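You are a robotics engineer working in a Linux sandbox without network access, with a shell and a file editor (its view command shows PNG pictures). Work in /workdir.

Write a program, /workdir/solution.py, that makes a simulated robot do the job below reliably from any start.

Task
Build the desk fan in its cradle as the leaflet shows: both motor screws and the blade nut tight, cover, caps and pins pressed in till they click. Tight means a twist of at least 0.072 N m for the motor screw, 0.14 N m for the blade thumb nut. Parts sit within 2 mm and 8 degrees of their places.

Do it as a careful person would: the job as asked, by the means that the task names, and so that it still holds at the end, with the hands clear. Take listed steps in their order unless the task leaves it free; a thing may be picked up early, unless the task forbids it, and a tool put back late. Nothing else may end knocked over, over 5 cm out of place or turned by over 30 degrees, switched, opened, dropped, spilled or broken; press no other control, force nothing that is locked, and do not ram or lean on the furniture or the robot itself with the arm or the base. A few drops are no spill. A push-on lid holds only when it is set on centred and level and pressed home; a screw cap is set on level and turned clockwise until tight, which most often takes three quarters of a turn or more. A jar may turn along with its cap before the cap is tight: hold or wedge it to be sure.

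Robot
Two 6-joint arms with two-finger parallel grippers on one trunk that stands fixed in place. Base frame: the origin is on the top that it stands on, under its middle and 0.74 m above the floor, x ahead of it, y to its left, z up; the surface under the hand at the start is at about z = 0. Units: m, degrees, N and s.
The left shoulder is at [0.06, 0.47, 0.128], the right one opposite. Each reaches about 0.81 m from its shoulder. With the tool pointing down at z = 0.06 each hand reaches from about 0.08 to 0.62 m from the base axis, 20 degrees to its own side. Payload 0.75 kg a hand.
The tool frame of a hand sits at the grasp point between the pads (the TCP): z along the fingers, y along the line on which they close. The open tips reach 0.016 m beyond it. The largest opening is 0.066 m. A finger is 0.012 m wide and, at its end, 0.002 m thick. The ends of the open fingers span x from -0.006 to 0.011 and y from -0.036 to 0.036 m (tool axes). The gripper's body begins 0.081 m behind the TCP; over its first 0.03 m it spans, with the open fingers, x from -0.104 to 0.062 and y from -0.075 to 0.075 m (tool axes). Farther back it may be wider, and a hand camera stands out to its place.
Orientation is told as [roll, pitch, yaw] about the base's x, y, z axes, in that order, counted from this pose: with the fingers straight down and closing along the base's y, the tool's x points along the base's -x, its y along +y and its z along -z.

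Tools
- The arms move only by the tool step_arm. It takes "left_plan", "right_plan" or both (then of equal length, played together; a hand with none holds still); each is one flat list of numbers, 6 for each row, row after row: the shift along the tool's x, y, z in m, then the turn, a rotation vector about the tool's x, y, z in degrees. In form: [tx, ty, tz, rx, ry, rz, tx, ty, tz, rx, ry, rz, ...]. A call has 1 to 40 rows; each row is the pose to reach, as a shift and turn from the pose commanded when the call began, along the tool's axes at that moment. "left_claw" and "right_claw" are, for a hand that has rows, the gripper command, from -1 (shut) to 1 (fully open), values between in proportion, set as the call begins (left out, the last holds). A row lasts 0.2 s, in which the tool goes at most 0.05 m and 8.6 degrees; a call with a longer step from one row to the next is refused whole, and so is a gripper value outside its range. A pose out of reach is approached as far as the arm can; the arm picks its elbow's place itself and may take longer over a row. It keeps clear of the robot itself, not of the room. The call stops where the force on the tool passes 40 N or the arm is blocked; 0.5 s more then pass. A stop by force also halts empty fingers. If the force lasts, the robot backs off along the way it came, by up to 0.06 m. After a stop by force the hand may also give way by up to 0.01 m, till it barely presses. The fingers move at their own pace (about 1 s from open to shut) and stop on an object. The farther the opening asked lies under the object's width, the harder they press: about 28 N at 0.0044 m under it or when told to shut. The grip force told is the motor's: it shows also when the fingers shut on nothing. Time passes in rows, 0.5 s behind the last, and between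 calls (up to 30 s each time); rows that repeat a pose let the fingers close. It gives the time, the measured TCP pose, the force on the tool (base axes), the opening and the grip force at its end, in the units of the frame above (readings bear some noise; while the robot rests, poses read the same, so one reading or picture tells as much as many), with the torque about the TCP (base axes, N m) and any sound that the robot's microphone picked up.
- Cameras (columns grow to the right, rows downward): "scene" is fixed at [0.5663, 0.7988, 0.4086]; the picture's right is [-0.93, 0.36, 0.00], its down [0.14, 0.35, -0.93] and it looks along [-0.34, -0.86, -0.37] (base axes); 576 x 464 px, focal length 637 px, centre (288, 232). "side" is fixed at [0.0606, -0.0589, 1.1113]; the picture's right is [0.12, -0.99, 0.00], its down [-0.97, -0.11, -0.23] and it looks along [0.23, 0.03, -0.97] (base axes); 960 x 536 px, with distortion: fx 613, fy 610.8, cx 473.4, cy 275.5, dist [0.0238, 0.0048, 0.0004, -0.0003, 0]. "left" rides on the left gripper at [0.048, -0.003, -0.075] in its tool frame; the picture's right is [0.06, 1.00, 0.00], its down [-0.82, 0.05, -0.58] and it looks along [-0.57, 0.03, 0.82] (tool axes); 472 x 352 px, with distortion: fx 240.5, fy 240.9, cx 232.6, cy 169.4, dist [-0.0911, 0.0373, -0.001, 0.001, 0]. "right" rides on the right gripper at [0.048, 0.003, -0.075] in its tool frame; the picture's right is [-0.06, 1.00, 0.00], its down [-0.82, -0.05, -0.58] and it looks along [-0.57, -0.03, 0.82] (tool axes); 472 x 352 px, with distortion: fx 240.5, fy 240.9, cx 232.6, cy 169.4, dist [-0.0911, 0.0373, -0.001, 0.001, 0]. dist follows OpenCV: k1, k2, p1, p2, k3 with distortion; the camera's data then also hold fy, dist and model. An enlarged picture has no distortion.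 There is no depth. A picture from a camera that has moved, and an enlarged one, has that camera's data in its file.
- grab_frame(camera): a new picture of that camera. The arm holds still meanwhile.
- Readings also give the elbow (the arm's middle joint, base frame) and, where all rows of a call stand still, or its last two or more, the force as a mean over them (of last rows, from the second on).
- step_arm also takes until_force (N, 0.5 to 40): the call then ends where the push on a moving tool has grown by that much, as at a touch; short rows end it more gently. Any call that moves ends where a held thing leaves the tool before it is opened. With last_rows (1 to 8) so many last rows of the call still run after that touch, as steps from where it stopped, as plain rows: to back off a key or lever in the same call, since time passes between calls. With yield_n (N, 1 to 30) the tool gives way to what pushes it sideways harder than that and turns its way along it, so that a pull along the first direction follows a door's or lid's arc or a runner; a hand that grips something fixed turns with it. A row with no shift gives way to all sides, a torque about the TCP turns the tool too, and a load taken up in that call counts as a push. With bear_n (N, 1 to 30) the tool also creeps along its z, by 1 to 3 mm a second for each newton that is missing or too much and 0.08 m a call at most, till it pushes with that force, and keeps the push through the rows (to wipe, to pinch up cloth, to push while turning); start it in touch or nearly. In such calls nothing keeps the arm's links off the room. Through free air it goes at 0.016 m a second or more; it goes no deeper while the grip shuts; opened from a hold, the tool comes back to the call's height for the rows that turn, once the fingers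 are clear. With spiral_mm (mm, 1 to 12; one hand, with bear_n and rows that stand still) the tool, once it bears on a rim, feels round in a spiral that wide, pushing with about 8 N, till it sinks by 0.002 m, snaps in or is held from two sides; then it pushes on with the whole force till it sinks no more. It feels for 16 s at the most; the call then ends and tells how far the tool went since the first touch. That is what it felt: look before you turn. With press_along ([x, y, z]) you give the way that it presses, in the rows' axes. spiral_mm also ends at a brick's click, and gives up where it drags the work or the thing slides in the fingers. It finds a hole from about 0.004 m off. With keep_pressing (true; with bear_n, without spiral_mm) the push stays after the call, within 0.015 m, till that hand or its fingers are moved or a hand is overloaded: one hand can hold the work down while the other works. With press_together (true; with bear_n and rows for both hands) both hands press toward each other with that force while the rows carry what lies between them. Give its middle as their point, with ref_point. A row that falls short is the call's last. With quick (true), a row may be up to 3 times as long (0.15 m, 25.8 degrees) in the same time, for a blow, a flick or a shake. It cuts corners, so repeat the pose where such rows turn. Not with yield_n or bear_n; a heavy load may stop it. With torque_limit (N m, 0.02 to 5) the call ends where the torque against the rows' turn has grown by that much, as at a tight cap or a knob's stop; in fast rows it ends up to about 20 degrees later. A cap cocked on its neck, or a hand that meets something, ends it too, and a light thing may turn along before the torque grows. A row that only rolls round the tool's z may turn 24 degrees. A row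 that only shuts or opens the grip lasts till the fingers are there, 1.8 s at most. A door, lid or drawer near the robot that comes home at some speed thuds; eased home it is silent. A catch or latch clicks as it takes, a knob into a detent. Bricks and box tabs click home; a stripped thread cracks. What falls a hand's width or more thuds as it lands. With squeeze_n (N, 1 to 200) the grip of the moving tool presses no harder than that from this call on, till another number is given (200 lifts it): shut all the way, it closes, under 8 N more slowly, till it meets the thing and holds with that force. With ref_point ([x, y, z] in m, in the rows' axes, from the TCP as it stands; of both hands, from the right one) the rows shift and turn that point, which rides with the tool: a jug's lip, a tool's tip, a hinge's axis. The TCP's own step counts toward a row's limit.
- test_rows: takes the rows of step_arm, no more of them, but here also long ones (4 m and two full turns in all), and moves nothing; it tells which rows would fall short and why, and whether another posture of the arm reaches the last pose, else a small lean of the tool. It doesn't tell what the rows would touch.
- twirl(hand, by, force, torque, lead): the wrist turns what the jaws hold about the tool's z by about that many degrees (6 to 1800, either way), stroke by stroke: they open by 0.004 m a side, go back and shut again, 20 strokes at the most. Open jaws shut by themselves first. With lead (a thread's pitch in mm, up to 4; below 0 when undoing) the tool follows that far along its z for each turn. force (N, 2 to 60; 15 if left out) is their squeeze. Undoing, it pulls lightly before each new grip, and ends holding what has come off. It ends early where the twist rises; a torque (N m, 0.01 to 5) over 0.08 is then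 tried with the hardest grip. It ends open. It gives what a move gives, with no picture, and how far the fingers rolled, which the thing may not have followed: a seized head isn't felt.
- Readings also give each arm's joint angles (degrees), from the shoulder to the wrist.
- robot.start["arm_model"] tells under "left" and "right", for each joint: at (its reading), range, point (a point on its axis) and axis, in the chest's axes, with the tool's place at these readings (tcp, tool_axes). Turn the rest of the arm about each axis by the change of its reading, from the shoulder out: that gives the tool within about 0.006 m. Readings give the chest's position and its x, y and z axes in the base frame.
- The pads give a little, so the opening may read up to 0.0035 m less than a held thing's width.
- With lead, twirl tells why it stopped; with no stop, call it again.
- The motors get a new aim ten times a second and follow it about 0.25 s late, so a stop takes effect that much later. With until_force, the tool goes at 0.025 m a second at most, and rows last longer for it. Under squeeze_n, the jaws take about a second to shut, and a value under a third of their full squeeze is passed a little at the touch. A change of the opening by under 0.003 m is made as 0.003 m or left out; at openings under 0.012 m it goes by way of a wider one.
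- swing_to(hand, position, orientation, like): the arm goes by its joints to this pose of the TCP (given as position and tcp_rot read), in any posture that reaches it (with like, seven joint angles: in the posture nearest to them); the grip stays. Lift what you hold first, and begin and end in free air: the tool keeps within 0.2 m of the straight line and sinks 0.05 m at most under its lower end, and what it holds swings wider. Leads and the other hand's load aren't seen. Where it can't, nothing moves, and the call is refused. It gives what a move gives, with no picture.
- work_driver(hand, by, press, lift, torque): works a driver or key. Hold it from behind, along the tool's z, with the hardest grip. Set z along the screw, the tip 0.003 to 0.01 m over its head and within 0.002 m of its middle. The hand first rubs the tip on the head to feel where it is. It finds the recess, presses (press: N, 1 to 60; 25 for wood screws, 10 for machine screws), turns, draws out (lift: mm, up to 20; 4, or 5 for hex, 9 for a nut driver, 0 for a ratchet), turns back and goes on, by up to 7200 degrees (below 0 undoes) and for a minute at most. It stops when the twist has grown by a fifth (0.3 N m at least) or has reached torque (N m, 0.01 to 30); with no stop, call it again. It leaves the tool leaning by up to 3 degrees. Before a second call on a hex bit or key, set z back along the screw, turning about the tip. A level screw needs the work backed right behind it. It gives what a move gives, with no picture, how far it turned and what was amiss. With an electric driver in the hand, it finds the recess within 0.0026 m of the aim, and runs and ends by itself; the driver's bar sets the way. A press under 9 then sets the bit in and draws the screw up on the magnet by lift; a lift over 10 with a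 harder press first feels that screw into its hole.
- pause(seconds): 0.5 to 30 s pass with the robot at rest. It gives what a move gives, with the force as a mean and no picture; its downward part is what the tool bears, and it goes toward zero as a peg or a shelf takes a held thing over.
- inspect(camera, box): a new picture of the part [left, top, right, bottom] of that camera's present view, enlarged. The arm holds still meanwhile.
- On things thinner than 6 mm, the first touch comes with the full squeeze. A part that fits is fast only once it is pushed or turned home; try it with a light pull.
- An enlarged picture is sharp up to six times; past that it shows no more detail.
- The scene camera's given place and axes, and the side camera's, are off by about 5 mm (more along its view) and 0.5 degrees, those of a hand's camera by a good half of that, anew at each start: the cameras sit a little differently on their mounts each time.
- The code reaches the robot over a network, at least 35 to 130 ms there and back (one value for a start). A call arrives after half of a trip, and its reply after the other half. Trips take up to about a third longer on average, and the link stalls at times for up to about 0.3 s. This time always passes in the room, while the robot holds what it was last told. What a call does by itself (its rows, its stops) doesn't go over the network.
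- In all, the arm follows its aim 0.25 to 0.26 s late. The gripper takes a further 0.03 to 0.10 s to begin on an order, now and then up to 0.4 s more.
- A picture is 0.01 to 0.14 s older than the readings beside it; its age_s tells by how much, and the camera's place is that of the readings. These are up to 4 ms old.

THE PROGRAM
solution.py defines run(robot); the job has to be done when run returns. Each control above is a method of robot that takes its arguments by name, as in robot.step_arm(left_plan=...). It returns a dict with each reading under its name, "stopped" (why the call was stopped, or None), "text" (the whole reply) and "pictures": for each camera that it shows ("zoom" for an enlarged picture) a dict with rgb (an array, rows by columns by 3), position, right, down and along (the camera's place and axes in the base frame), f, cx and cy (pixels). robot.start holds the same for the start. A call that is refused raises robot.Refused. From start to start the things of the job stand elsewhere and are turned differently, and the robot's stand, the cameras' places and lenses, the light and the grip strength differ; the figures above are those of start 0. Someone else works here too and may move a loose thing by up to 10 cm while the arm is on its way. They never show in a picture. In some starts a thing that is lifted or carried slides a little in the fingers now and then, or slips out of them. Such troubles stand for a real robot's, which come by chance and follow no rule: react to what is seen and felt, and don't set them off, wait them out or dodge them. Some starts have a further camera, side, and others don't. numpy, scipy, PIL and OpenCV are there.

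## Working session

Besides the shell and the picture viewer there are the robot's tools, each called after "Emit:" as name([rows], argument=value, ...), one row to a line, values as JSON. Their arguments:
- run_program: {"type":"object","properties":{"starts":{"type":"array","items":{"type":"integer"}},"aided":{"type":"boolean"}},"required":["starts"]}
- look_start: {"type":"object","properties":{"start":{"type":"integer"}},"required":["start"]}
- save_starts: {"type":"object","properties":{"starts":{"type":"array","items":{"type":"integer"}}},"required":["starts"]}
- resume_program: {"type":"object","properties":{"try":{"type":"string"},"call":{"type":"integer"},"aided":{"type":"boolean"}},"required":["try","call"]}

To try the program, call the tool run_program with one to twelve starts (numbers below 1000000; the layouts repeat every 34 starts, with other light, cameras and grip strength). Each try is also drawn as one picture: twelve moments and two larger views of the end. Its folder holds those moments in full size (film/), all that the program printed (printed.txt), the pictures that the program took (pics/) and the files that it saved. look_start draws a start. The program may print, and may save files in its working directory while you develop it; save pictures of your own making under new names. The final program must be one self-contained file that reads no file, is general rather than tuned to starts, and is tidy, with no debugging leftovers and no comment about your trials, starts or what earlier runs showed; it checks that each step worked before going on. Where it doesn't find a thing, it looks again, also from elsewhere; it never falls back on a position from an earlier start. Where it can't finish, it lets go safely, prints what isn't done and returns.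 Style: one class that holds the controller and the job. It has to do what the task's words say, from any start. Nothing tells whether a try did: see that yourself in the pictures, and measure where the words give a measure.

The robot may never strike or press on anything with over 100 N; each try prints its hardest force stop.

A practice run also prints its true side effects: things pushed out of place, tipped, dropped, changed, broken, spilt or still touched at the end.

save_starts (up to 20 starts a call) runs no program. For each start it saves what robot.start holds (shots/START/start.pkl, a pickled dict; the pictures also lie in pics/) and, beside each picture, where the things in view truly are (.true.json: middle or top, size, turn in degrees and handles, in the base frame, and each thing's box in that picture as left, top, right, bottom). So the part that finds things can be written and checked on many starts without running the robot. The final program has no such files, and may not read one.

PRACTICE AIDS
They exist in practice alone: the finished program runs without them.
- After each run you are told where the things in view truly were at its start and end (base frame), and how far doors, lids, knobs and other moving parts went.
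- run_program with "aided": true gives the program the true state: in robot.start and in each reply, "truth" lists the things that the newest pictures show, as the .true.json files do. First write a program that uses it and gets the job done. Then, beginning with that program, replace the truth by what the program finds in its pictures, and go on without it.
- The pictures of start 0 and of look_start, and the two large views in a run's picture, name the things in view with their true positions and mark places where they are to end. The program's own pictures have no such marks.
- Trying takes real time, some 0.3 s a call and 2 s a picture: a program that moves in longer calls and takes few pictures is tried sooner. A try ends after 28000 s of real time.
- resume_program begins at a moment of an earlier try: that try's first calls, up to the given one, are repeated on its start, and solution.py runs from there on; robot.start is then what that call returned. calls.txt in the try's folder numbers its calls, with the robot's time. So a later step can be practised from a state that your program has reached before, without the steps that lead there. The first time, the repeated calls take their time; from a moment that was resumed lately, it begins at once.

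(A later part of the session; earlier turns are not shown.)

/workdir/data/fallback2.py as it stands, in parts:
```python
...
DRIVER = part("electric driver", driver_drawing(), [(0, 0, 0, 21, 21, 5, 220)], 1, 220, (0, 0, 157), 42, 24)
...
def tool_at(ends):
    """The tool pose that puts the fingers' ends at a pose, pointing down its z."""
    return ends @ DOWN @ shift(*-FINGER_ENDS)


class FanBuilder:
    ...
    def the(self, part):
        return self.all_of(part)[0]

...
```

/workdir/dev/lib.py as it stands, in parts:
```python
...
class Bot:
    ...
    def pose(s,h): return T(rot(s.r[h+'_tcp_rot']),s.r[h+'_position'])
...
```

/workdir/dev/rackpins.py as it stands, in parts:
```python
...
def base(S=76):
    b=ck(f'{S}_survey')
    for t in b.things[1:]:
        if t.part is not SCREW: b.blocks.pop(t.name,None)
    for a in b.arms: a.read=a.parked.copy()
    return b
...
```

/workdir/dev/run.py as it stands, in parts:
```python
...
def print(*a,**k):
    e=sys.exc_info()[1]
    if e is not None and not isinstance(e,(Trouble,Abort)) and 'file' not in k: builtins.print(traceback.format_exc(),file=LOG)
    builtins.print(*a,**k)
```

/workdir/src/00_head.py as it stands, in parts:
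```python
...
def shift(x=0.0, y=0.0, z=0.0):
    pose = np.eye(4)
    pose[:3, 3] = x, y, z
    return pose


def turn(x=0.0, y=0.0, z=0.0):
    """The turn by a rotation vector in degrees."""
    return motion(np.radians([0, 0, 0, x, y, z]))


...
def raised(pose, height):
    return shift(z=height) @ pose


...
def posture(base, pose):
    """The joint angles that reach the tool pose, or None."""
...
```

View /workdir/v/b.png

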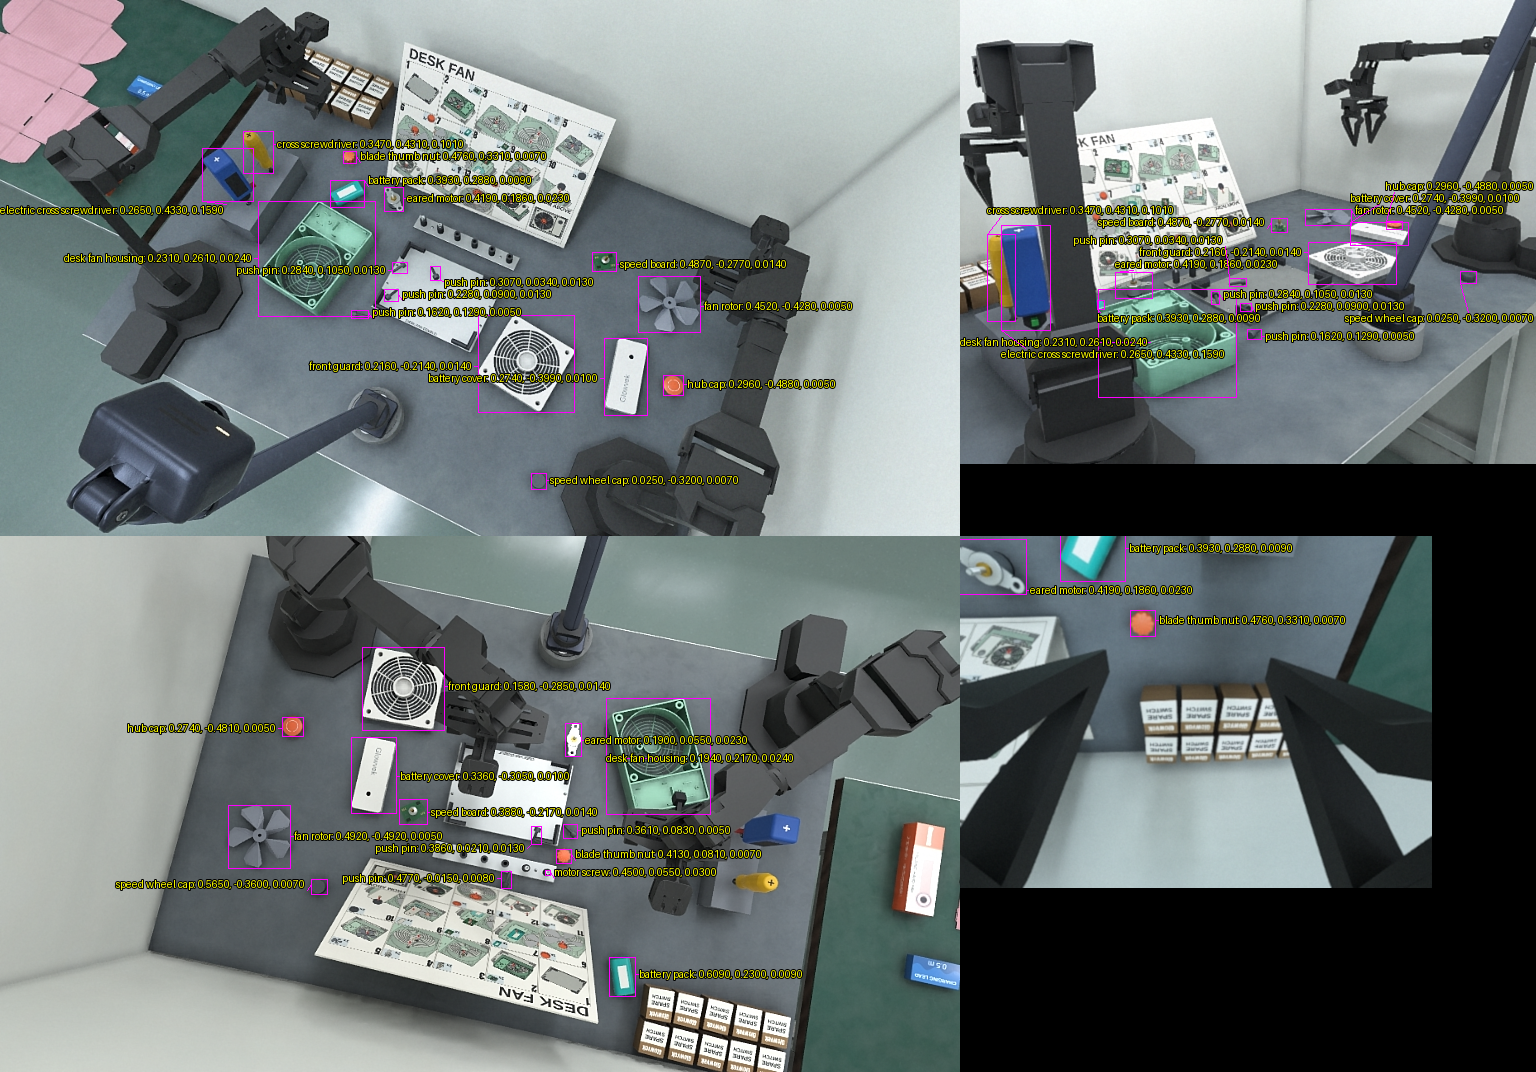

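View /workdir/v/a.png

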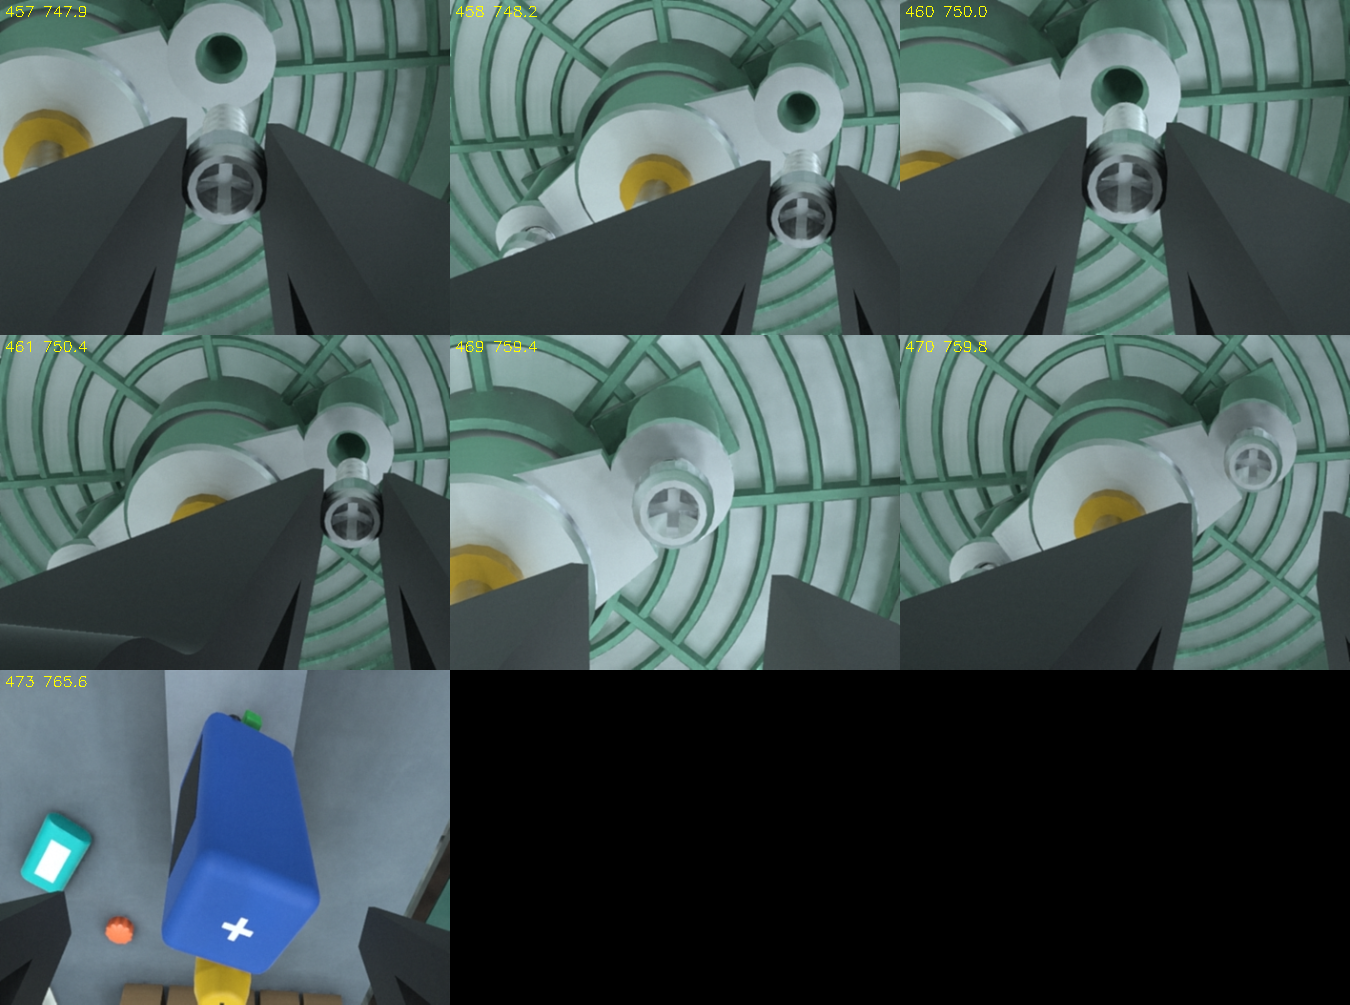

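```bash
cd /workdir; sed -n 75,142p src/00_head.py; dev/py <<'E'
for S in ('86_screws','113_screws'):
    b=ck(S); d=b.the(DRIVER); a=b.left; print(S,a.base[:3,3],P6(d.pose))
    for lean in (-14,-10,-7):
      row=[]
      for yaw in range(-180,180,15):
        g=tool_at(shift(*DRIVER.hold)@turn(y=lean)@shift(z=-.014)); X=d.pose@turn(z=yaw)@g
        P=[X,X@shift(z=-.105),raised(X,.078),raised(X,.09)]
        row.append(f'{yaw}:'+''.join('+' if posture(a.base,p) is not None else '-' for p in P))
      print(lean,*row)
E
```

```text
    return shift(x, y, z) @ turn(z=yaw)


def lie(part, height, lean):
    """The pose of a part with its middle that high (mm) and its axis tilted that far."""
    return shift(z=height * MM) @ turn(y=lean) @ shift(*-part.model.middle)


def belly_down(pose):
    """The pose spun about its z till its x points as far up as it can."""
    return pose @ turn(z=np.degrees(np.arctan2(pose[2, 1], pose[2, 0])))


def raised(pose, height):
    return shift(z=height) @ pose


def blend(start, end, share):
    return start @ motion(step_of(inverse(start) @ end) * share)


def hinge(axis, angles):
    poses = np.tile(np.eye(4), np.shape(angles) + (1, 1))
    a, b = (axis + 1) % 3, (axis + 2) % 3
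    poses[..., a, a] = poses[..., b, b] = np.cos(angles)
    poses[..., b, a], poses[..., a, b] = np.sin(angles), -np.sin(angles)
    return poses


# -------------------------------------------------------------------- arms
# Joint angles are in radians and count the same way round for both arms.

AXES, CRANK = (2, 1, 1, 0, 1, 0), 0.05955
LINKS = (shift(), shift(), shift(CRANK, 0, 0.3) @ turn(y=-90), shift(0.3), shift(), shift())
FLANGE = shift(0.1997) @ turn(y=90)
LOWEST = np.radians([-150, -60, 20, -150, 14, -166])
HIGHEST = np.radians([150, 66, 165, 150, 120, 166])


def chain(base, angles):
    """The frames of the six joints and of the tool, for one or many postures."""
    frames, frame = [], base
    for link, axis, angle in zip(LINKS, AXES, np.moveaxis(np.asarray(angles), -1, 0)):
        frame = frame @ link @ hinge(axis, angle)
        frames.append(frame)
    return np.stack(frames + [frame @ FLANGE], -3)


def jacobian(frames, point):
    axes = frames[np.arange(6), :3, AXES]
    return np.r_[np.cross(axes, point - frames[:6, :3, 3]).T, axes.T]


def posture(base, pose):
    """The joint angles that reach the tool pose, or None."""
    wrist = inverse(base) @ pose @ inverse(FLANGE)
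    (x, y, z), upper = wrist[:3, 3], np.hypot(CRANK, 0.3)
    cosine = (x * x + y * y + z * z - upper ** 2 - 0.09) / (0.6 * upper)
    if abs(cosine) > 1:
        return None
    bend, crank, waist = np.arccos(cosine), np.arctan2(CRANK, 0.3), np.arctan2(y, x)
    lift = np.arctan2(np.hypot(x, y), z) - np.arctan2(0.3 * np.sin(bend), upper + 0.3 * cosine)
    rest = hinge(1, np.pi / 2 - lift - bend) @ hinge(2, -waist) @ wrist
    angles = np.array([waist, lift - crank, bend + crank, np.arctan2(rest[1, 0], -rest[2, 0]),
                       np.arccos(np.clip(rest[0, 0], -1, 1)), np.arctan2(rest[0, 1], rest[0, 2])])
    return angles if (angles > LOWEST).all() and (angles < HIGHEST).all() else None


86_screws [-0.27  0.51  0.13] [ -4.5 424.    6.    0.    0.    0. ]
-14 -180:++++ -165:++++ -150:++++ -135:++++ -120:++++ -105:++++ -90:++++ -75:++++ -60:++++ -45:++++ -30:++++ -15:++++ 0:++++ 15:++++ 30:++++ 45:++++ 60:++++ 75:++++ 90:++++ 105:++++ 120:++++ 135:++++ 150:---- 165:----
-10 -180:++++ -165:++++ -150:++++ -135:++++ -120:++++ -105:++++ -90:++++ -75:++++ -60:++++ -45:++++ -30:++++ -15:++++ 0:++++ 15:++++ 30:++++ 45:++++ 60:++++ 75:++++ 90:++++ 105:++++ 120:++++ 135:++++ 150:---- 165:----
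-7 -180:++++ -165:++++ -150:++++ -135:++++ -120:++++ -105:++++ -90:++++ -75:++++ -60:++++ -45:++++ -30:++++ -15:++++ 0:++++ 15:++++ 30:++++ 45:++++ 60:++++ 75:++++ 90:++++ 105:++++ 120:++++ 135:++++ 150:---- 165:----
113_screws [-0.21  0.47  0.13] [ -4.5 424.    6.    0.    0.    0. ]
-14 -180:---- -165:++++ -150:++++ -135:++++ -120:++++ -105:++++ -90:++++ -75:++++ -60:++++ -45:++++ -30:++++ -15:++++ 0:++++ 15:++++ 30:++++ 45:++++ 60:++++ 75:++++ 90:++++ 105:++++ 120:++++ 135:++++ 150:++++ 165:----
-10 -180:---- -165:++++ -150:++++ -135:++++ -120:++++ -105:++++ -90:++++ -75:++++ -60:++++ -45:++++ -30:++++ -15:++++ 0:++++ 15:++++ 30:++++ 45:++++ 60:++++ 75:++++ 90:++++ 105:++++ 120:++++ 135:++++ 150:++++ 165:----
-7 -180:---- -165:++++ -150:++++ -135:++++ -120:++++ -105:++++ -90:++++ -75:++++ -60:++++ -45:++++ -30:++++ -15:++++ 0:++++ 15:++++ 30:++++ 45:++++ 60:++++ 75:++++ 90:++++ 105:++++ 120:++++ 135:++++ 150:++++ 165:----
```

```bash
cd /workdir; wc -l src/*.py; cat src/60_job.py
```

```text
   142 src/00_head.py
    70 src/10_models.py
   173 src/12_parts.py
    57 src/15_tables.py
   316 src/20_robot.py
   194 src/30_vision.py
   111 src/40_look.py
    69 src/42_survey.py
   176 src/44_detect.py
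   304 src/50_things.py
   197 src/54_plan.py
   272 src/55_handle.py
   292 src/60_job.py
  2373 total

    # ------------------------------------------------------------------- job

    def prepare(self):
        """Calibrates both arms and finds the leaflet."""
        self.park(self.right)
        self.match_readings()
        pictures = []
        for arm in self.arms:
            self.park(self.other(arm))
            self.calibrate(arm)
            self.go_and_see(arm, (0.19, 0, 0.03), 0.36, 0.15, (24, 10 * arm.side), 5)
            pictures.append(self.picture(arm))
        self.note_leaflet(pictures)

    def survey(self):
        """Finds the parts."""
        del self.things[1:]
        pictures = self.sweep(SPOTS)
        for part in (HOUSING, GUARD, COVER, ROTOR, MOTOR, BATTERY, BOARD, HUB, NUT, WHEEL):
            self.add_thing(part, self.detect(part, pictures))
        for spot in POSTS[:2]:
            self.add_thing(SCREW, shift(*spot))
        for _ in range(4):
            self.add_thing(PIN, None)
        self.find_pins(pictures)

    def in_the_way(self, pin):
        """Whether a pin lies in the cradle, on another part, or where the fan would keep the fingers from it."""
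        points = apply(pin.pose, np.linspace((0, 0, 0), (0, 0, 0.03), 6)) * (1, 1, 0)
        parts = [thing.name for thing in self.things if thing.part not in (PIN, DRIVER) and thing.pose is not None]
        if self.gaps(points, blocks=FAN).min() < 8 * MM:
            return True
        others = np.vstack([self.blocks[name] for name in parts])
        if self.gaps(points, blocks=others).min() < 0 and self.picks(pin, True):
            return True
        self.blocks["fan"] = FAN
        picks = self.picks(pin, True, ignore=parts)
        del self.blocks["fan"]
        return sum(pick[0] < EASY for pick in picks) < 5

    def clear_up(self):
        """Moves the pins that are in the way to the open bench."""
        def clear(pin):
            for _ in range(4):
                if not self.in_the_way(pin):
                    return
                self.set_aside(pin, holes)
            raise Trouble("a push pin is still in the way")

        holes = [shift(0.058 * a, 0.029 + 0.058 * b, 0.05) @ turn(z=yaw)
                 for a, b in CORNERS[2:] for yaw in range(0, 360, 30)]
        if any(pin.pose is None for pin in self.all_of(PIN)):
            flat = [thing.pose[:2, 3] for thing in (self.the(ROTOR), self.the(HUB)) if thing.pose is not None]
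            self.find_pins(self.sweep([(0.02, 0.06), (0.02, -0.06), *flat]))
        for pin in self.all_of(PIN):
            if pin.pose is not None:
                self.persist(pin, clear, pin)

    def mount(self, thing, guide, spots, entry, proud):
        """Takes a thing to one of the spots (mm) on the guide and checks that it sits there."""
        if thing.part in (SCREW, TIPPED_MOTOR) and tilt(thing.pose) > 30:
            self.stand_up(thing)
        fold = thing.part.fold
        yaws = np.arange(0, 360, 360 / (fold if fold in range(1, 6) else 18))
        seats = [guide.pose @ shift(*np.array(spot) * MM) @ turn(z=yaw) for spot in spots for yaw in yaws]
        fan = [other.name for other in self.things if other.fitted and other.part is not PIN]
        before = guide.pose
        way = self.fetch(thing, seats, fan + ["plate", "brackets"])
        place = inverse(before) @ way.seat
        self.insert(way.arm, guide, place, entry, proud)
        return way.arm, place

    @staticmethod
    def place_of(thing, guide, spots, proud):
        """The place on the guide at which the thing sits, or at most that far (mm) above; None if there is none."""
        part, there, loose = thing.part, inverse(guide.pose) @ thing.pose, thing.part in (SCREW, PIN)
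        pitch = 360 / part.fold if part.fold in (1, 2, 4) else 1
        for spot in spots:
            place = shift(*np.array(spot) * MM) @ turn(z=round(heading(there) / pitch) * pitch)
            x, y, z = (apply(inverse(place) @ there, part.model.middle) - part.model.middle) / MM
            if np.hypot(x, y) < 3 + loose and z < proud + 1 + 2 * loose and tilt(there) < (22 if loose else 4) \
                    and abs(heading(inverse(place) @ there)) < 5:
                return place
        return None

    def look_again(self, arm, thing, guide):
        """Looks at a thing that was let go, and at its guide."""
        if not self.locate(arm, thing, 4, True):
            arm = self.look_at(thing, True)
            if arm is None:
                raise Trouble(f"the {thing.part.name} isn't seen at its place")
        if guide.part is not None:
            self.locate(arm, guide, 2)

    def fit_in(self, thing, guide, spots, entry, proud, top=None, deeper=0.0):
        """Puts a thing in its place. With a top (mm), it is then pressed there till it snaps in, that much deeper."""
        jammed = thing.pressed and not self.snapped(thing)
        place = None if jammed else self.place_of(thing, guide, spots, proud)
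        if place is None:
            arm, place = self.mount(thing, guide, spots, entry, proud)
            self.let_go(arm)
            if top is None:
                self.look_again(arm, thing, guide)
                if self.place_of(thing, guide, spots, proud) is None:
                    raise Trouble(f"the {thing.part.name} doesn't sit at its place")
        seat = guide.pose @ place
        if top is not None:
            self.note_thing(thing, seat)
            if not self.snapped(thing):
                self.thumb(thing, top)
            if not self.snapped(thing):
                raise Trouble(f"the {thing.part.name} doesn't snap in")
        if thing.part in (HOUSING, MOTOR):
            seat = lying(*thing.pose[:2, 3], heading(thing.pose), seat[2, 3])
        thing.fitted = True
        self.note_thing(thing, thing.pose if thing.part is SCREW else raised(seat, -deeper * MM))

    def put(self, thing, *arguments, **options):
        self.persist(thing, self.fit_in, thing, *arguments, **options)

    def hold_down(self, arm):
        """Presses shut fingers on the floor of the battery bay, so that the driver's magnet can't lift the fan."""
        spot = apply(self.the(HOUSING).pose, (0.008, -0.05, 0.042))
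        outward = lying(*spot[:2], np.degrees(np.arctan2(*(spot - arm.base[:3, 3])[1::-1])), spot[2])
        goal = tool_at(outward @ turn(y=-28) @ turn(z=-150))
        self.set_claw(arm, 0)
        self.travel(arm, goal @ shift(z=-0.03), rest=1)
        self.glide(arm, goal, 0.005, rest=2)
        list(self.press(arm, goal, FINGER_ENDS, (3, 5)))

    def drive_screw(self, arm, screw):
        """Sets the driver's bit in the screw and presses, which runs it, till its clutch clicks."""
        load, motor = arm.load, self.the(MOTOR)
        holes = [apply(motor.pose, (x, 0, 0.0305)) for x in (0.026, -0.026)]
        hole = min(holes, key=lambda hole: norm(hole - self.middle(screw)))
        yaw = np.degrees(np.arctan2(*(hole - arm.base[:3, 3])[1::-1]))

        def goal(height):
            head = apply(screw.pose, (0, 0, 0.017)) if tilt(screw.pose) > 6 and height > 0 else hole
            return lying(*head[:2], yaw, hole[2] + height * MM) @ inverse(load.pose)

        self.travel(arm, goal(25), rest=3)
        for attempt in range(5):
            self.check_load(arm)
            if attempt:
                self.locate(arm, screw, 4, True)
            nudge = shift(*apply(turn(z=137.5 * attempt), (MM * np.sqrt(attempt), 0, 0)))
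            self.glide(arm, nudge @ goal(4), 0.005, rest=2)
            self.settle(arm, nudge @ goal(3), 0.4, load.pose[:3, 3], 1)
            push = self.pushing(arm, hole, 2)
            self.glide(arm, raised(nudge @ goal(3), -6 * MM), 0.003, rest=2, push=push, learn=False)
            since, heights = len(self.heard), []
            for height in self.press(arm, nudge @ goal(-3), load.pose[:3, 3], np.linspace(9, 17, 12), 4):
                heights.append(height)
                if self.sounded("click", since) or height < -9.5 or len(heights) > 5 and heights[-5] - height < 0.7:
                    break
            self.check_load(arm)
            self.relax(arm)
            start = self.tool(arm)
            self.glide(arm, raised(start, 0.014), 0.002, rest=1, learn=False)
            self.glide(arm, raised(start, 0.034), 0.006, rest=2)
            if self.sounded("click", since) and height < -3:
                self.note_thing(screw, shift(*hole - (0, 0, 0.022)))
                screw.tight = True
                return
        raise Trouble("a motor screw doesn't come tight")

    def drive_screws(self):
        driver, (arm, helper) = self.the(DRIVER), self.arms
        grasp = self.grasps(driver, False)[0]
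        self.park(helper)
        self.set_claw(arm, grasp.opening)
        self.travel(arm, driver.pose @ grasp.pose @ shift(z=-0.105), rest=2)
        self.locate(arm, driver, 14, True)
        self.pick(arm, driver, grasp)
        arm.load.home = lying(*apply(arm.load.home, (0, 0, 0.066))[:2], heading(driver.pose), driver.pose[2, 3])
        self.glide(arm, shift(-0.02) @ self.tool(arm), 0.005, rest=1)
        self.hold_down(helper)
        for screw in self.all_of(SCREW):
            if not screw.tight:
                self.drive_screw(arm, screw)
        self.relax(helper)
        self.glide(helper, self.tool(helper) @ shift(z=-0.035), learn=False)
        self.park(helper)
        self.put_down(arm, arm.load.home, arm.load.hold)

    def find_shaft(self):
        """Where the motor's shaft stands in the housing (mm)."""
        housing, motor = self.the(HOUSING), self.the(MOTOR)
        arm = self.look_at(motor)
        if arm is None or not self.locate(arm, housing, 2):
            raise Trouble("the motor isn't seen in the housing")
        return apply(inverse(housing.pose), apply(motor.pose, (0, 0, 0.025)))[:2] / MM

    def screw_nut(self):
        """Sets the nut on the shaft and turns it down, stroke by stroke, till it is tight."""
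        nut, housing, shaft = self.the(NUT), self.the(HOUSING), self.shaft
        fan = [thing.name for thing in self.things if thing.fitted]
        seats = [housing.pose @ shift(*shaft * MM, 0.0451) @ turn(z=yaw) for yaw in range(0, 360, 30)]
        way = self.fetch(nut, seats, fan)
        arm, wound = way.arm, np.degrees(posture(way.arm.base, way.seat @ way.grasp.pose)[5]) + 145
        self.insert(arm, housing, inverse(housing.pose) @ way.seat @ turn(z=wound), 4, 2.5)
        axis, ends = self.tool(arm) @ arm.load.pose, FINGER_ENDS * (0, 0, 1)
        self.note_thing(nut, axis)
        arm.load = None
        for stroke in range(12):
            list(self.press(arm, self.tool(arm), ends, (2,), 1))
            try:
                self.roll(arm, 145 - np.degrees(self.angles(arm)[5]), sink=MM, torque_limit=0.1)
            except Trouble as stop:
                if "torque" in str(stop) and stroke > 3 and self.tighten(arm):
                    break
            self.set_claw(arm, 0.036)
            self.roll(arm, -145 - np.degrees(self.angles(arm)[5]))
            centre = lying(*axis[:2, 3], heading(self.tool(arm) @ DOWN), housing.pose[2, 3] + 0.0441)
            goal = centre @ DOWN @ shift(*-ends)
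            self.settle(arm, goal, 0.7, ends, 1.5, 5)
            self.set_claw(arm, 0)
            if not 0.02 < arm.width < 0.028:
                raise Trouble("the blade nut isn't on the shaft")
        else:
            raise Trouble("the blade nut doesn't come tight")
        self.relax(arm)
        self.set_claw(arm, 0.038)
        self.glide(arm, raised(self.tool(arm), 0.03), 0.006, rest=2)
        self.note_thing(nut, housing.pose @ shift(*shaft * MM, 0.0401) @ turn(z=heading(self.tool(arm))))
        nut.fitted = True

    def tighten(self, arm):
        """Turns the nut on slowly; tells whether the wrist's spring then bears well over the twist that is asked."""
        for _ in range(20):
            if np.degrees(self.angles(arm)[5]) > 158:
                break
            if self.roll(arm, 2, 2, 1) > 1.6:
                return True
        return False

    def set_screws(self):
        for screw, x in zip(self.all_of(SCREW), (26, -26)):
            self.put(screw, self.the(MOTOR), [(x, 0, 13)], 8.4, 2.5)

    def set_rotor(self):
        self.shaft = self.persist(None, self.find_shaft)
        self.put(self.the(ROTOR), self.the(HOUSING), [(*self.shaft, 30.1)], 19, 3)

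    def set_pins(self):
        guard, holes = self.the(GUARD), [(58.2 * a, 58.2 * b, 4) for a, b in CORNERS]
        for pin in self.all_of(PIN):
            self.put(pin, guard, holes, 15, 6, top=32, deeper=8)
            holes.remove(min(holes, key=lambda hole: norm(apply(guard.pose, np.array(hole) * MM) - pin.pose[:3, 3])))

    def steps(self):
        """The steps of the job by name, in their order."""
        the, put = self.the, self.put
        return {
            "finding the cradle": lambda: self.persist(None, self.prepare),
            "finding the parts": lambda: self.persist(None, self.survey),
            "clearing the cradle": lambda: self.persist(None, self.clear_up),
            "housing": lambda: put(the(HOUSING), BENCH_TOP, [(0, 0, 8)], 16.2, 3),
            "motor": lambda: put(the(MOTOR), the(HOUSING), [(0, 29, 3)], 12.1, 3),
            "setting the motor screws": self.set_screws,
            "tightening the motor screws": lambda: self.persist(None, self.drive_screws),
            "rotor": self.set_rotor,
            "blade nut": lambda: self.persist(the(NUT), self.screw_nut),
            "battery": lambda: put(the(BATTERY), the(HOUSING), [(-29, -72, 38.5)], 7, 1.4),
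            "speed board": lambda: put(the(BOARD), the(HOUSING), [(38, -72, 42)], 5, 2.5),
            "battery cover": lambda: put(the(COVER), the(HOUSING), [(0, -70.5, 41)], 13, 1.9, top=19),
            "speed wheel cap": lambda: put(the(WHEEL), the(HOUSING), [(38, -72, 61.5)], 10, 5.5, top=13),
            "front guard": lambda: put(the(GUARD), the(HOUSING), [(0, 29, 41)], 6, 3),
            "push pins": self.set_pins,
            "hub cap": lambda: put(the(HUB), the(GUARD), [(0, 0, 25)], 3, 3.5, top=11),
        }

    def build(self):
        """Does the job; where it can't finish, lets go and tells what isn't done."""
        steps = self.steps()
        try:
            for name in list(steps):
                steps[name]()
                del steps[name]
            print("The fan is built.")
        except Exception as trouble:
            print(f"Not done ({trouble}): {', '.join(steps)}.")
            self.give_up()
        for arm in self.arms:
            with contextlib.suppress(Trouble):
                self.park(arm)


def run(robot):
    FanBuilder(robot).build()
```

```bash
cd /workdir; cat src/50_things.py
```

```text
    # ---------------------------------------------------------------- things

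    def add_thing(self, part, pose):
        thing = SimpleNamespace(part=part, name=f"{part.name} {len(self.things)}", fitted=False, tight=False,
                                pressed=False, fallen=False, since=0, tried=[])
        self.things.append(thing)
        self.note_thing(thing, pose)
        return thing

    def note_thing(self, thing, pose, anchor=True):
        """Records where a thing is (None: unknown) and the room that it takes.

        anchor: whether later looks are to keep to this height.
        """
        thing.pose, part = pose, thing.part
        if pose is None:
            self.blocks.pop(thing.name, None)
            return
        if anchor:
            thing.height = apply(pose, part.model.middle)[2]
        if tilt(pose) < 12:
            blocks = HOLLOW if part is HOUSING and thing.fitted else part.blocks
            blocks = blocks + (0, 0, heading(pose), 0, 0, 0, pose[2, 3] / MM)
            blocks[:, :2] = apply(pose, blocks[:, :3] * (MM, MM, 0))[:, :2] / MM
        else:
            thing.pose = belly_down(pose) if part.lies and tilt(pose) < 168 else pose
            balls = part.balls[part.balls[:, 3] > MM] if part.lies else part.balls
            (x, y, z), r = apply(pose, balls[:, :3]).T / MM, balls[:, 3] / MM
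            blocks = np.c_[x, y, 0 * r, r, r, r, z + r]
        self.blocks[thing.name] = blocks

    def all_of(self, part):
        return [thing for thing in self.things if thing.part is part]

    def the(self, part):
        return self.all_of(part)[0]

    @staticmethod
    def middle(thing):
        return apply(thing.pose, thing.part.model.middle)

    def screens(self, arm, thing):
        """The other things that may hide some of the thing from the arm's camera."""
        screens = [(CRADLE, shift())] * bool(thing.part.lies)
        for other in self.things:
            if arm.load is not None and other is arm.load.thing:
                if other is not thing:
                    screens.append((other.part.model, self.tool(arm) @ arm.load.pose))
            elif other is not thing and other.name in self.blocks:
                apart = norm(other.pose[:2, 3] - thing.pose[:2, 3])
                if apart < other.part.radius + thing.part.radius + 0.03:
                    screens.append((WHIRL if other.part is ROTOR and other.fitted else other.part.model, other.pose))
        return screens

    def close_up(self, arm, part, pose, margin):
        return self.picture(arm, apply(pose, part.balls[:, :3]), margin + part.balls[:, 3].max() / MM)

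    @staticmethod
    def slack(part, aside, up, lean, spin):
        return aside, aside, up, lean, lean, spin if part.fold else 0.01

    def locate(self, arm, thing, radius, askew=False):
        """Fits a thing in a new picture; it is sought that far (mm) from where it was.

        askew: whether it may also be higher or lower, or tilted.
        """
        part, screens, upright = thing.part, self.screens(arm, thing), tilt(thing.pose) < 30 or not thing.part.lies
        picture = self.close_up(arm, part, thing.pose, radius + 3)
        guesses = [thing.pose]
        if radius > 3:
            yaws = (-5, 0, 5)
            if upright and (radius > 10 or not part.fold):
                yaws = range(0, 360 // (part.fold or 360), 4)
            guesses += self.search(part.model, picture, thing.pose, radius, yaws, 1, 2, screens)
        free, reach, least = 8 if radius > 3 else 2, 2 + askew, 0.0
        if part is SCREW and upright:
            leans = ((0, 0), (10, 0), (-10, 0), (0, 10), (0, -10))[:5 if askew else 1]
            leans = [shift(z=0.016) @ turn(x, y) @ shift(z=-0.016) for x, y in leans]
            guesses, reach, least = [guess @ lean for guess in guesses for lean in leans], 1.2, 0.6 if askew else 0.48
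        slack = self.slack(part, free, *(3, 4) if askew else (1.5, 0.4), free) if upright else (1, 8, 8, 10, 2, 0.01)
        fits = [self.fit(part.model, [picture], guess, slack, reach, screens,
                         raised(guess, thing.height - apply(guess, part.model.middle)[2])) for guess in guesses]
        best = max(fits, key=lambda fit: fit.merit)
        if part is SCREW and upright:
            best = self.refit_screw(picture, best, thing.height, screens)
        clear = self.proof(part.model, best.pose, picture, screens) > best.shown * (0.3 if part is SCREW else 0.45)
        if clear and best.share > 0.5 and best.exact > least and best.count > (50 if thing.fitted else 25):
            self.note_thing(thing, best.pose, askew)
            return True
        return False

    def refit_screw(self, picture, first, height, screens):
        """The best fit of a standing screw round a first one: its rims lie so close that a fit may be one rim off."""
        plumb = shift(*apply(first.pose, (0, 0, 0.016))[:2], height - SCREW.model.middle[2])
        fits = [self.fit(SCREW.model, [picture], shift(*aside) @ plumb, self.slack(SCREW, 2, 1.5, 0.4, 0), 1, screens)
                for aside in [(0, 0), *disc(0.6 * MM)[::12], *disc(1.1 * MM)[4::9]]]
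        return max([first, *fits], key=lambda fit: fit.merit)

    def look_at(self, thing, askew=False, slant=(0, 0)):
        """Takes a camera to where the thing was; returns the arm that then sees it, or None."""
        middle = self.middle(thing)
        for arm in self.nearer(middle):
            if self.go_and_see(arm, middle, 0.14 + thing.part.radius, middle[2] + 0.05, slant, 10):
                return arm if self.locate(arm, thing, 12, askew) else None
        return None

    def check_load(self, arm):
        """Fits the held thing in a new picture; tells whether it was seen."""
        load, part = arm.load, arm.load.part
        if not self.holds(arm):
            raise Trouble(f"the {part.name} isn't held")
        picture = self.close_up(arm, part, self.tool(arm) @ load.pose, 7)
        bit = apply(picture.tool @ load.pose, [(0, 0, 0), (0, 0, 0.06)])
        details = [self.picture(arm, bit, 10, 6)] if part is DRIVER else []
        pivot, small = picture.tool @ shift(*FINGER_ENDS), part in (SCREW, PIN)
        slack = self.slack(part, 2, 1.5, 6 if small else 3, 3)
        slips, rolls = (0, 1, -1) if part is SCREW else (0,), (0, 6, -6) if small else (0,)
        near = list(itertools.product(slips, (0,), (0, 6, -6), rolls, (0,)))
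        far = [(*slid, 0, 0) for slid in itertools.product((0, 4, -4), (0, 4, -3), (0, 12, -12, 24, -24)) if any(slid)]
        far += itertools.product((0,), (0,), (0, 12, -12), (0,), (10, -10, 20, -20))
        fits = []
        for slides, least in ((near, 0.85 if small else 0.6), (far, 0.7 if small else 0.45)):
            for x, z, lean, roll, skew in slides:
                moved = pivot @ shift(x * MM, 0, z * MM) @ turn(roll, lean, skew) @ shift(*-FINGER_ENDS)
                fit = self.fit(part.model, [picture, *details], moved @ load.pose, slack, 1.2 if part is SCREW else 2.5,
                               prior=picture.tool @ load.taken if slides is near else None)
                fits.append((fit.merit * (1 if slides is near else 0.8), slides is far, fit))
            _, slid, best = max(fits, key=lambda item: item[0])
            if best.share > least and best.count > 20:
                load.pose = inverse(picture.tool) @ best.pose
                if slid or norm(step_of(inverse(load.taken) @ load.pose) / UNITS / slack) > 2.5:
                    load.taken = load.pose
                return True
        return False

    @staticmethod
    def holds(arm):
        return arm.load.width - min(5 * MM, arm.load.width / 2) < arm.width < arm.load.width + 3.5 * MM

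    # ------------------------------------------------------------- searching

    @staticmethod
    def attitudes(part, tumbled):
        """How a loose part may lie at the origin, each with the turns on the level that make it look different.

        tumbled: whether it may be propped up any way.
        """
        if part.lies:
            propped = [(part.level, lean) for lean in range(180, 40 if part is TIPPED_MOTOR else 0, -22)]
            lies = propped if tumbled else part.lies
            return [(lie(part, height, lean), range(0, 360 if 10 < lean < 170 else 1, 8)) for height, lean in lies]
        pitch = 360 // (part.fold or 360)
        leans = [shift(z=0.009 * lean * part.radius) @ turn(y=lean) @ turn(z=spin)
                 for lean in (17, 34, 51)[:3 if tumbled else 1] for spin in range(0, pitch, 45 if tumbled else 60)]
        return [(shift(), range(0, pitch, 5))] + [(lean, range(0, 360, 5 if part.fold else 45)) for lean in leans]

    def likeness(self, part, pictures, guess, screens):
        """How well all the pictures bear out the part near the guess, and its fit in each."""
        poses, slack = [guess] * len(pictures), self.slack(part, 6, 6, 14, 14)
        for reach in (3, 1):
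            fits = [self.fit(part.model, [picture], pose, slack, reach, screens)
                    for picture, pose in zip(pictures, poses)]
            poses = [fit.pose for fit in fits]
        found = sum(fit.exact * fit.shown + self.proof(part.model, fit.pose, picture, screens)
                    for picture, fit in zip(pictures, fits))
        apart = step_of(shift(*-part.model.middle) @ inverse(poses[0]) @ poses[-1] @ shift(*part.model.middle)) / UNITS
        balls = part.balls[part.balls[:, 3] > MM * bool(part.lies)]
        fixtures = np.vstack([self.blocks[name] for name in ("plate", "brackets", "rack")])
        sunk = max(min((balls[:, 3] - self.gaps(apply(pose, balls[:, :3]), blocks=fixtures)).max() for pose in poses),
                   -self.gaps(apply(poses[0], part.model.middle)) - 3 * MM) / MM
        share = found / (2 * max(sum(fit.shown for fit in fits), 130) + 20) - max(sunk - 2, 0) / 20
        return share - max(norm(apart[3:5]) - 8, 0) / 100 - max(norm(apart[:3]) - 5, 0) / 50, fits

    def seen(self, kinds, pictures, rests, radius, tumbled):
        """The kind and pose of a loose part that all the pictures show that near (mm) to a resting place, or None."""
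        screens = [(CRADLE, shift())]
        screens += [(thing.part.model, thing.pose) for thing in self.things if thing.fitted and thing.part is not ROTOR]
        best, kind = (0.61, ()), None
        for part, picture, rest in itertools.product(kinds, pictures, rests):
            grain = max(part.radius / (22 * MM), radius / 25, 1)
            guesses = [guess for pose, yaws in self.attitudes(part, tumbled)
                       for guess in self.search(part.model, picture, shift(*rest) @ pose, radius, yaws, grain, 2)]
            slack = self.slack(part, 6, 6, 14, 14)
            fits = [self.fit(part.model, [picture], guess, slack, 2.5 * grain, screens) for guess in guesses]
            for rough in sorted(fits, key=lambda fit: -fit.merit)[:4 if tumbled else 3]:
                result = self.likeness(part, pictures, rough.pose, screens)
                if result[0] > best[0]:
                    best, kind = result, part
        views = [(picture, fit.pose) for picture, fit in zip(pictures, best[1]) if fit.count > 30]
        if not views:
            return None
        middles = np.array([apply(pose, kind.model.middle) for _, pose in views])
        rays = unit(middles - [inverse(picture.view)[:3, 3] for picture, _ in views])
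        weights = np.eye(3) - 0.9 * rays[:, :, None] * rays[:, None]
        middle = np.linalg.solve(weights.sum(0), np.einsum("nij,nj->i", weights, middles))
        return SimpleNamespace(part=kind, pose=self.at_rest(kind, middle, blend(views[0][1], views[-1][1], 0.5)))

    def at_rest(self, part, middle, attitude):
        """The pose of a part with that middle and attitude, made exact if it is nearly flat on bench or cradle."""
        (x, y, _), height, lean = attitude[:3, 2], middle[2] / MM, tilt(attitude)
        plate = 8 * (self.gaps(middle * (1, 1, 0), blocks=self.blocks["plate"]) < 0)
        usual = (part.lies[0], part.lies[-1]) if part.lies else [(part.model.middle[2] / MM, 0)]
        flats = [(flat + rise, slope) for flat, slope in usual for rise in (0, plate)]
        near = 2.6 if part.lies else 4
        alike = [flat for flat in flats if abs(flat[0] - height) < near and abs(flat[1] - lean) < 4]
        height, lean = alike[0] if alike else (height - 0.7, lean)
        pose = lying(*middle[:2], np.degrees(np.arctan2(y, x))) @ lie(part, height, lean)
        return pose if part.lies else pose @ turn(z=heading(inverse(pose) @ attitude))

    def examine(self, kinds, spot, floors, radius=10, tumbled=False):
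        """Finds out from two sides how a loose part lies on one of the floors, that near (mm) to a spot; or None."""
        part = kinds[0]
        reach = max(part.model.middle[2], part.radius) + 3 * MM
        radius = max(radius, kinds[-1].radius / MM * bool(kinds[-1].lies))
        rests = np.array([(*spot, floor * MM) for floor in sorted(floors)])
        points = rests + (0, 0, part.level * MM)
        for arm in self.nearer(spot):
            pictures = [self.picture(arm, points, radius + reach / MM) for slant in ((12, 22), (12, -22))
                        if self.go_and_see(arm, points[-1], 0.12 + reach + radius * MM, points[-1, 2] + 0.05, slant, 7)]
            if pictures:
                return self.seen(kinds, pictures, rests, radius, tumbled)
        return None

    def remember(self, arm, thing):
        """Takes two pictures of the cradle, against which a small thing will stand out should it fall there."""
        if thing.part.radius < 0.05 and thing.part is not DRIVER:
            self.scenes = {thing.name: [(arm, self.panorama(arm)) for aside in (20, -20)
                                        if self.go_and_see(arm, (0.025, 0, 0.03), 0.31, 0.15, (10, aside), 4)]}

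    def changes(self, thing):
        """The places round the cradle where something of the thing's size has turned up since it was taken."""
        size = min(max(thing.part.radius, thing.part.model.middle[2]), 0.025)
        grid = np.mgrid[-0.16:0.19:0.003, -0.19:0.19:0.003, 0.003:0.09:0.003].reshape(3, -1).T
        score = np.full(len(grid), float(thing.name in self.scenes))
        for arm, before in self.scenes.get(thing.name, ()):
            self.park(self.other(arm))
            self.travel(arm, before.read + arm.zeros, rest=2)
            self.set_claw(arm, OPEN)
            self.settle(arm, before.tool, 0.6)
            after = self.panorama(arm)
            change = cv2.GaussianBlur(self.difference(before, after), (0, 0), size * after.f / 0.6)
            change, pixels = np.pad(change, 1, constant_values=0.04), self.project(after, grid)[0] + 1.5
            columns, rows = np.clip(pixels, 0, np.array(change.shape[::-1]) - 1).astype(int).T
            score *= change[rows, columns]
        grid, score, middles = grid[score > 0.01], score[score > 0.01], []
        for middle in grid[np.argsort(-score)][:20000]:
            if len(middles) < 3 and all(norm(middle - other) > 2 * size for other in middles) \
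                    and -2 * MM < min(self.gaps(middle), middle[2]) < size + 3 * MM:
                middles.append(middle)
        return middles

    def known(self, found):
        """Whether what was found is a thing whose place is known already."""
        return any(norm(self.middle(found) - self.middle(thing)) < 0.006
                   for thing in self.all_of(found.part) if thing.pose is not None)

    def strays(self, kinds, pictures, floors=(0,)):
        """Yields what the pictures lead to of loose parts that aren't known yet."""
        tried = []
        for part, floor in itertools.product(kinds, floors):
            for middle in self.suspects(part, pictures, floor):
                known = [self.middle(thing) for thing in self.all_of(part) if thing.pose is not None]
                if all(norm(middle - other) > 0.011 for other in known + tried):
                    tried.append(middle)
                    found = self.examine(kinds, middle[:2], [floor])
                    if found and not self.known(found):
                        yield found

    def find_pins(self, pictures):
        lost = [pin for pin in self.all_of(PIN) if pin.pose is None]
        for pin, found in zip(lost, self.strays([PIN], pictures)):
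            self.note_thing(pin, found.pose)

    def sightings(self, thing, spot):
        """Yields what ever wider looks find of a thing: at a spot, in the cradle, round about, all over the bench."""
        kinds = [MOTOR, TIPPED_MOTOR] if thing.part in (MOTOR, TIPPED_MOTOR) else [thing.part]
        rounds = [SPOTS, [(x + 0.06, y - 0.07) for x, y in SPOTS]]
        if spot is not None:
            if not thing.fallen:
                yield self.examine(kinds, spot, self.floors([spot], 0.012 + thing.part.radius / 2), 12)
            for middle in self.changes(thing):
                yield self.examine(kinds, middle[:2], [middle[2] / MM - kinds[-1].level], 10, True)
            floors = self.floors([spot], 0.035 + thing.part.radius / 2)
            yield self.examine(kinds, spot, floors, 35, thing.part.radius > 0.05)
            rounds = [[spot], spot + 0.08 * np.array(CORNERS)] + rounds
        for spots in rounds:
            pictures = self.sweep(spots)
            if pictures:
                yield from self.strays(kinds, pictures, self.floors(spots, 0.09))

    def find(self, thing):
        """Looks for a thing where it was last, then farther and farther off."""
        last, spot = thing.pose, None if thing.pose is None else self.middle(thing)[:2]
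        upright = last is not None and not thing.fallen and tilt(last) < 30
        if upright and any(self.look_at(thing, True, slant) for slant in ((0, 0), (14, 12))):
            return
        self.note_thing(thing, None)
        for found in self.sightings(thing, spot):
            if found and not self.known(found):
                thing.part, thing.fallen = found.part, False
                return self.note_thing(thing, found.pose)
        self.note_thing(thing, last)
        raise Trouble(f"the {thing.part.name} wasn't found")
```

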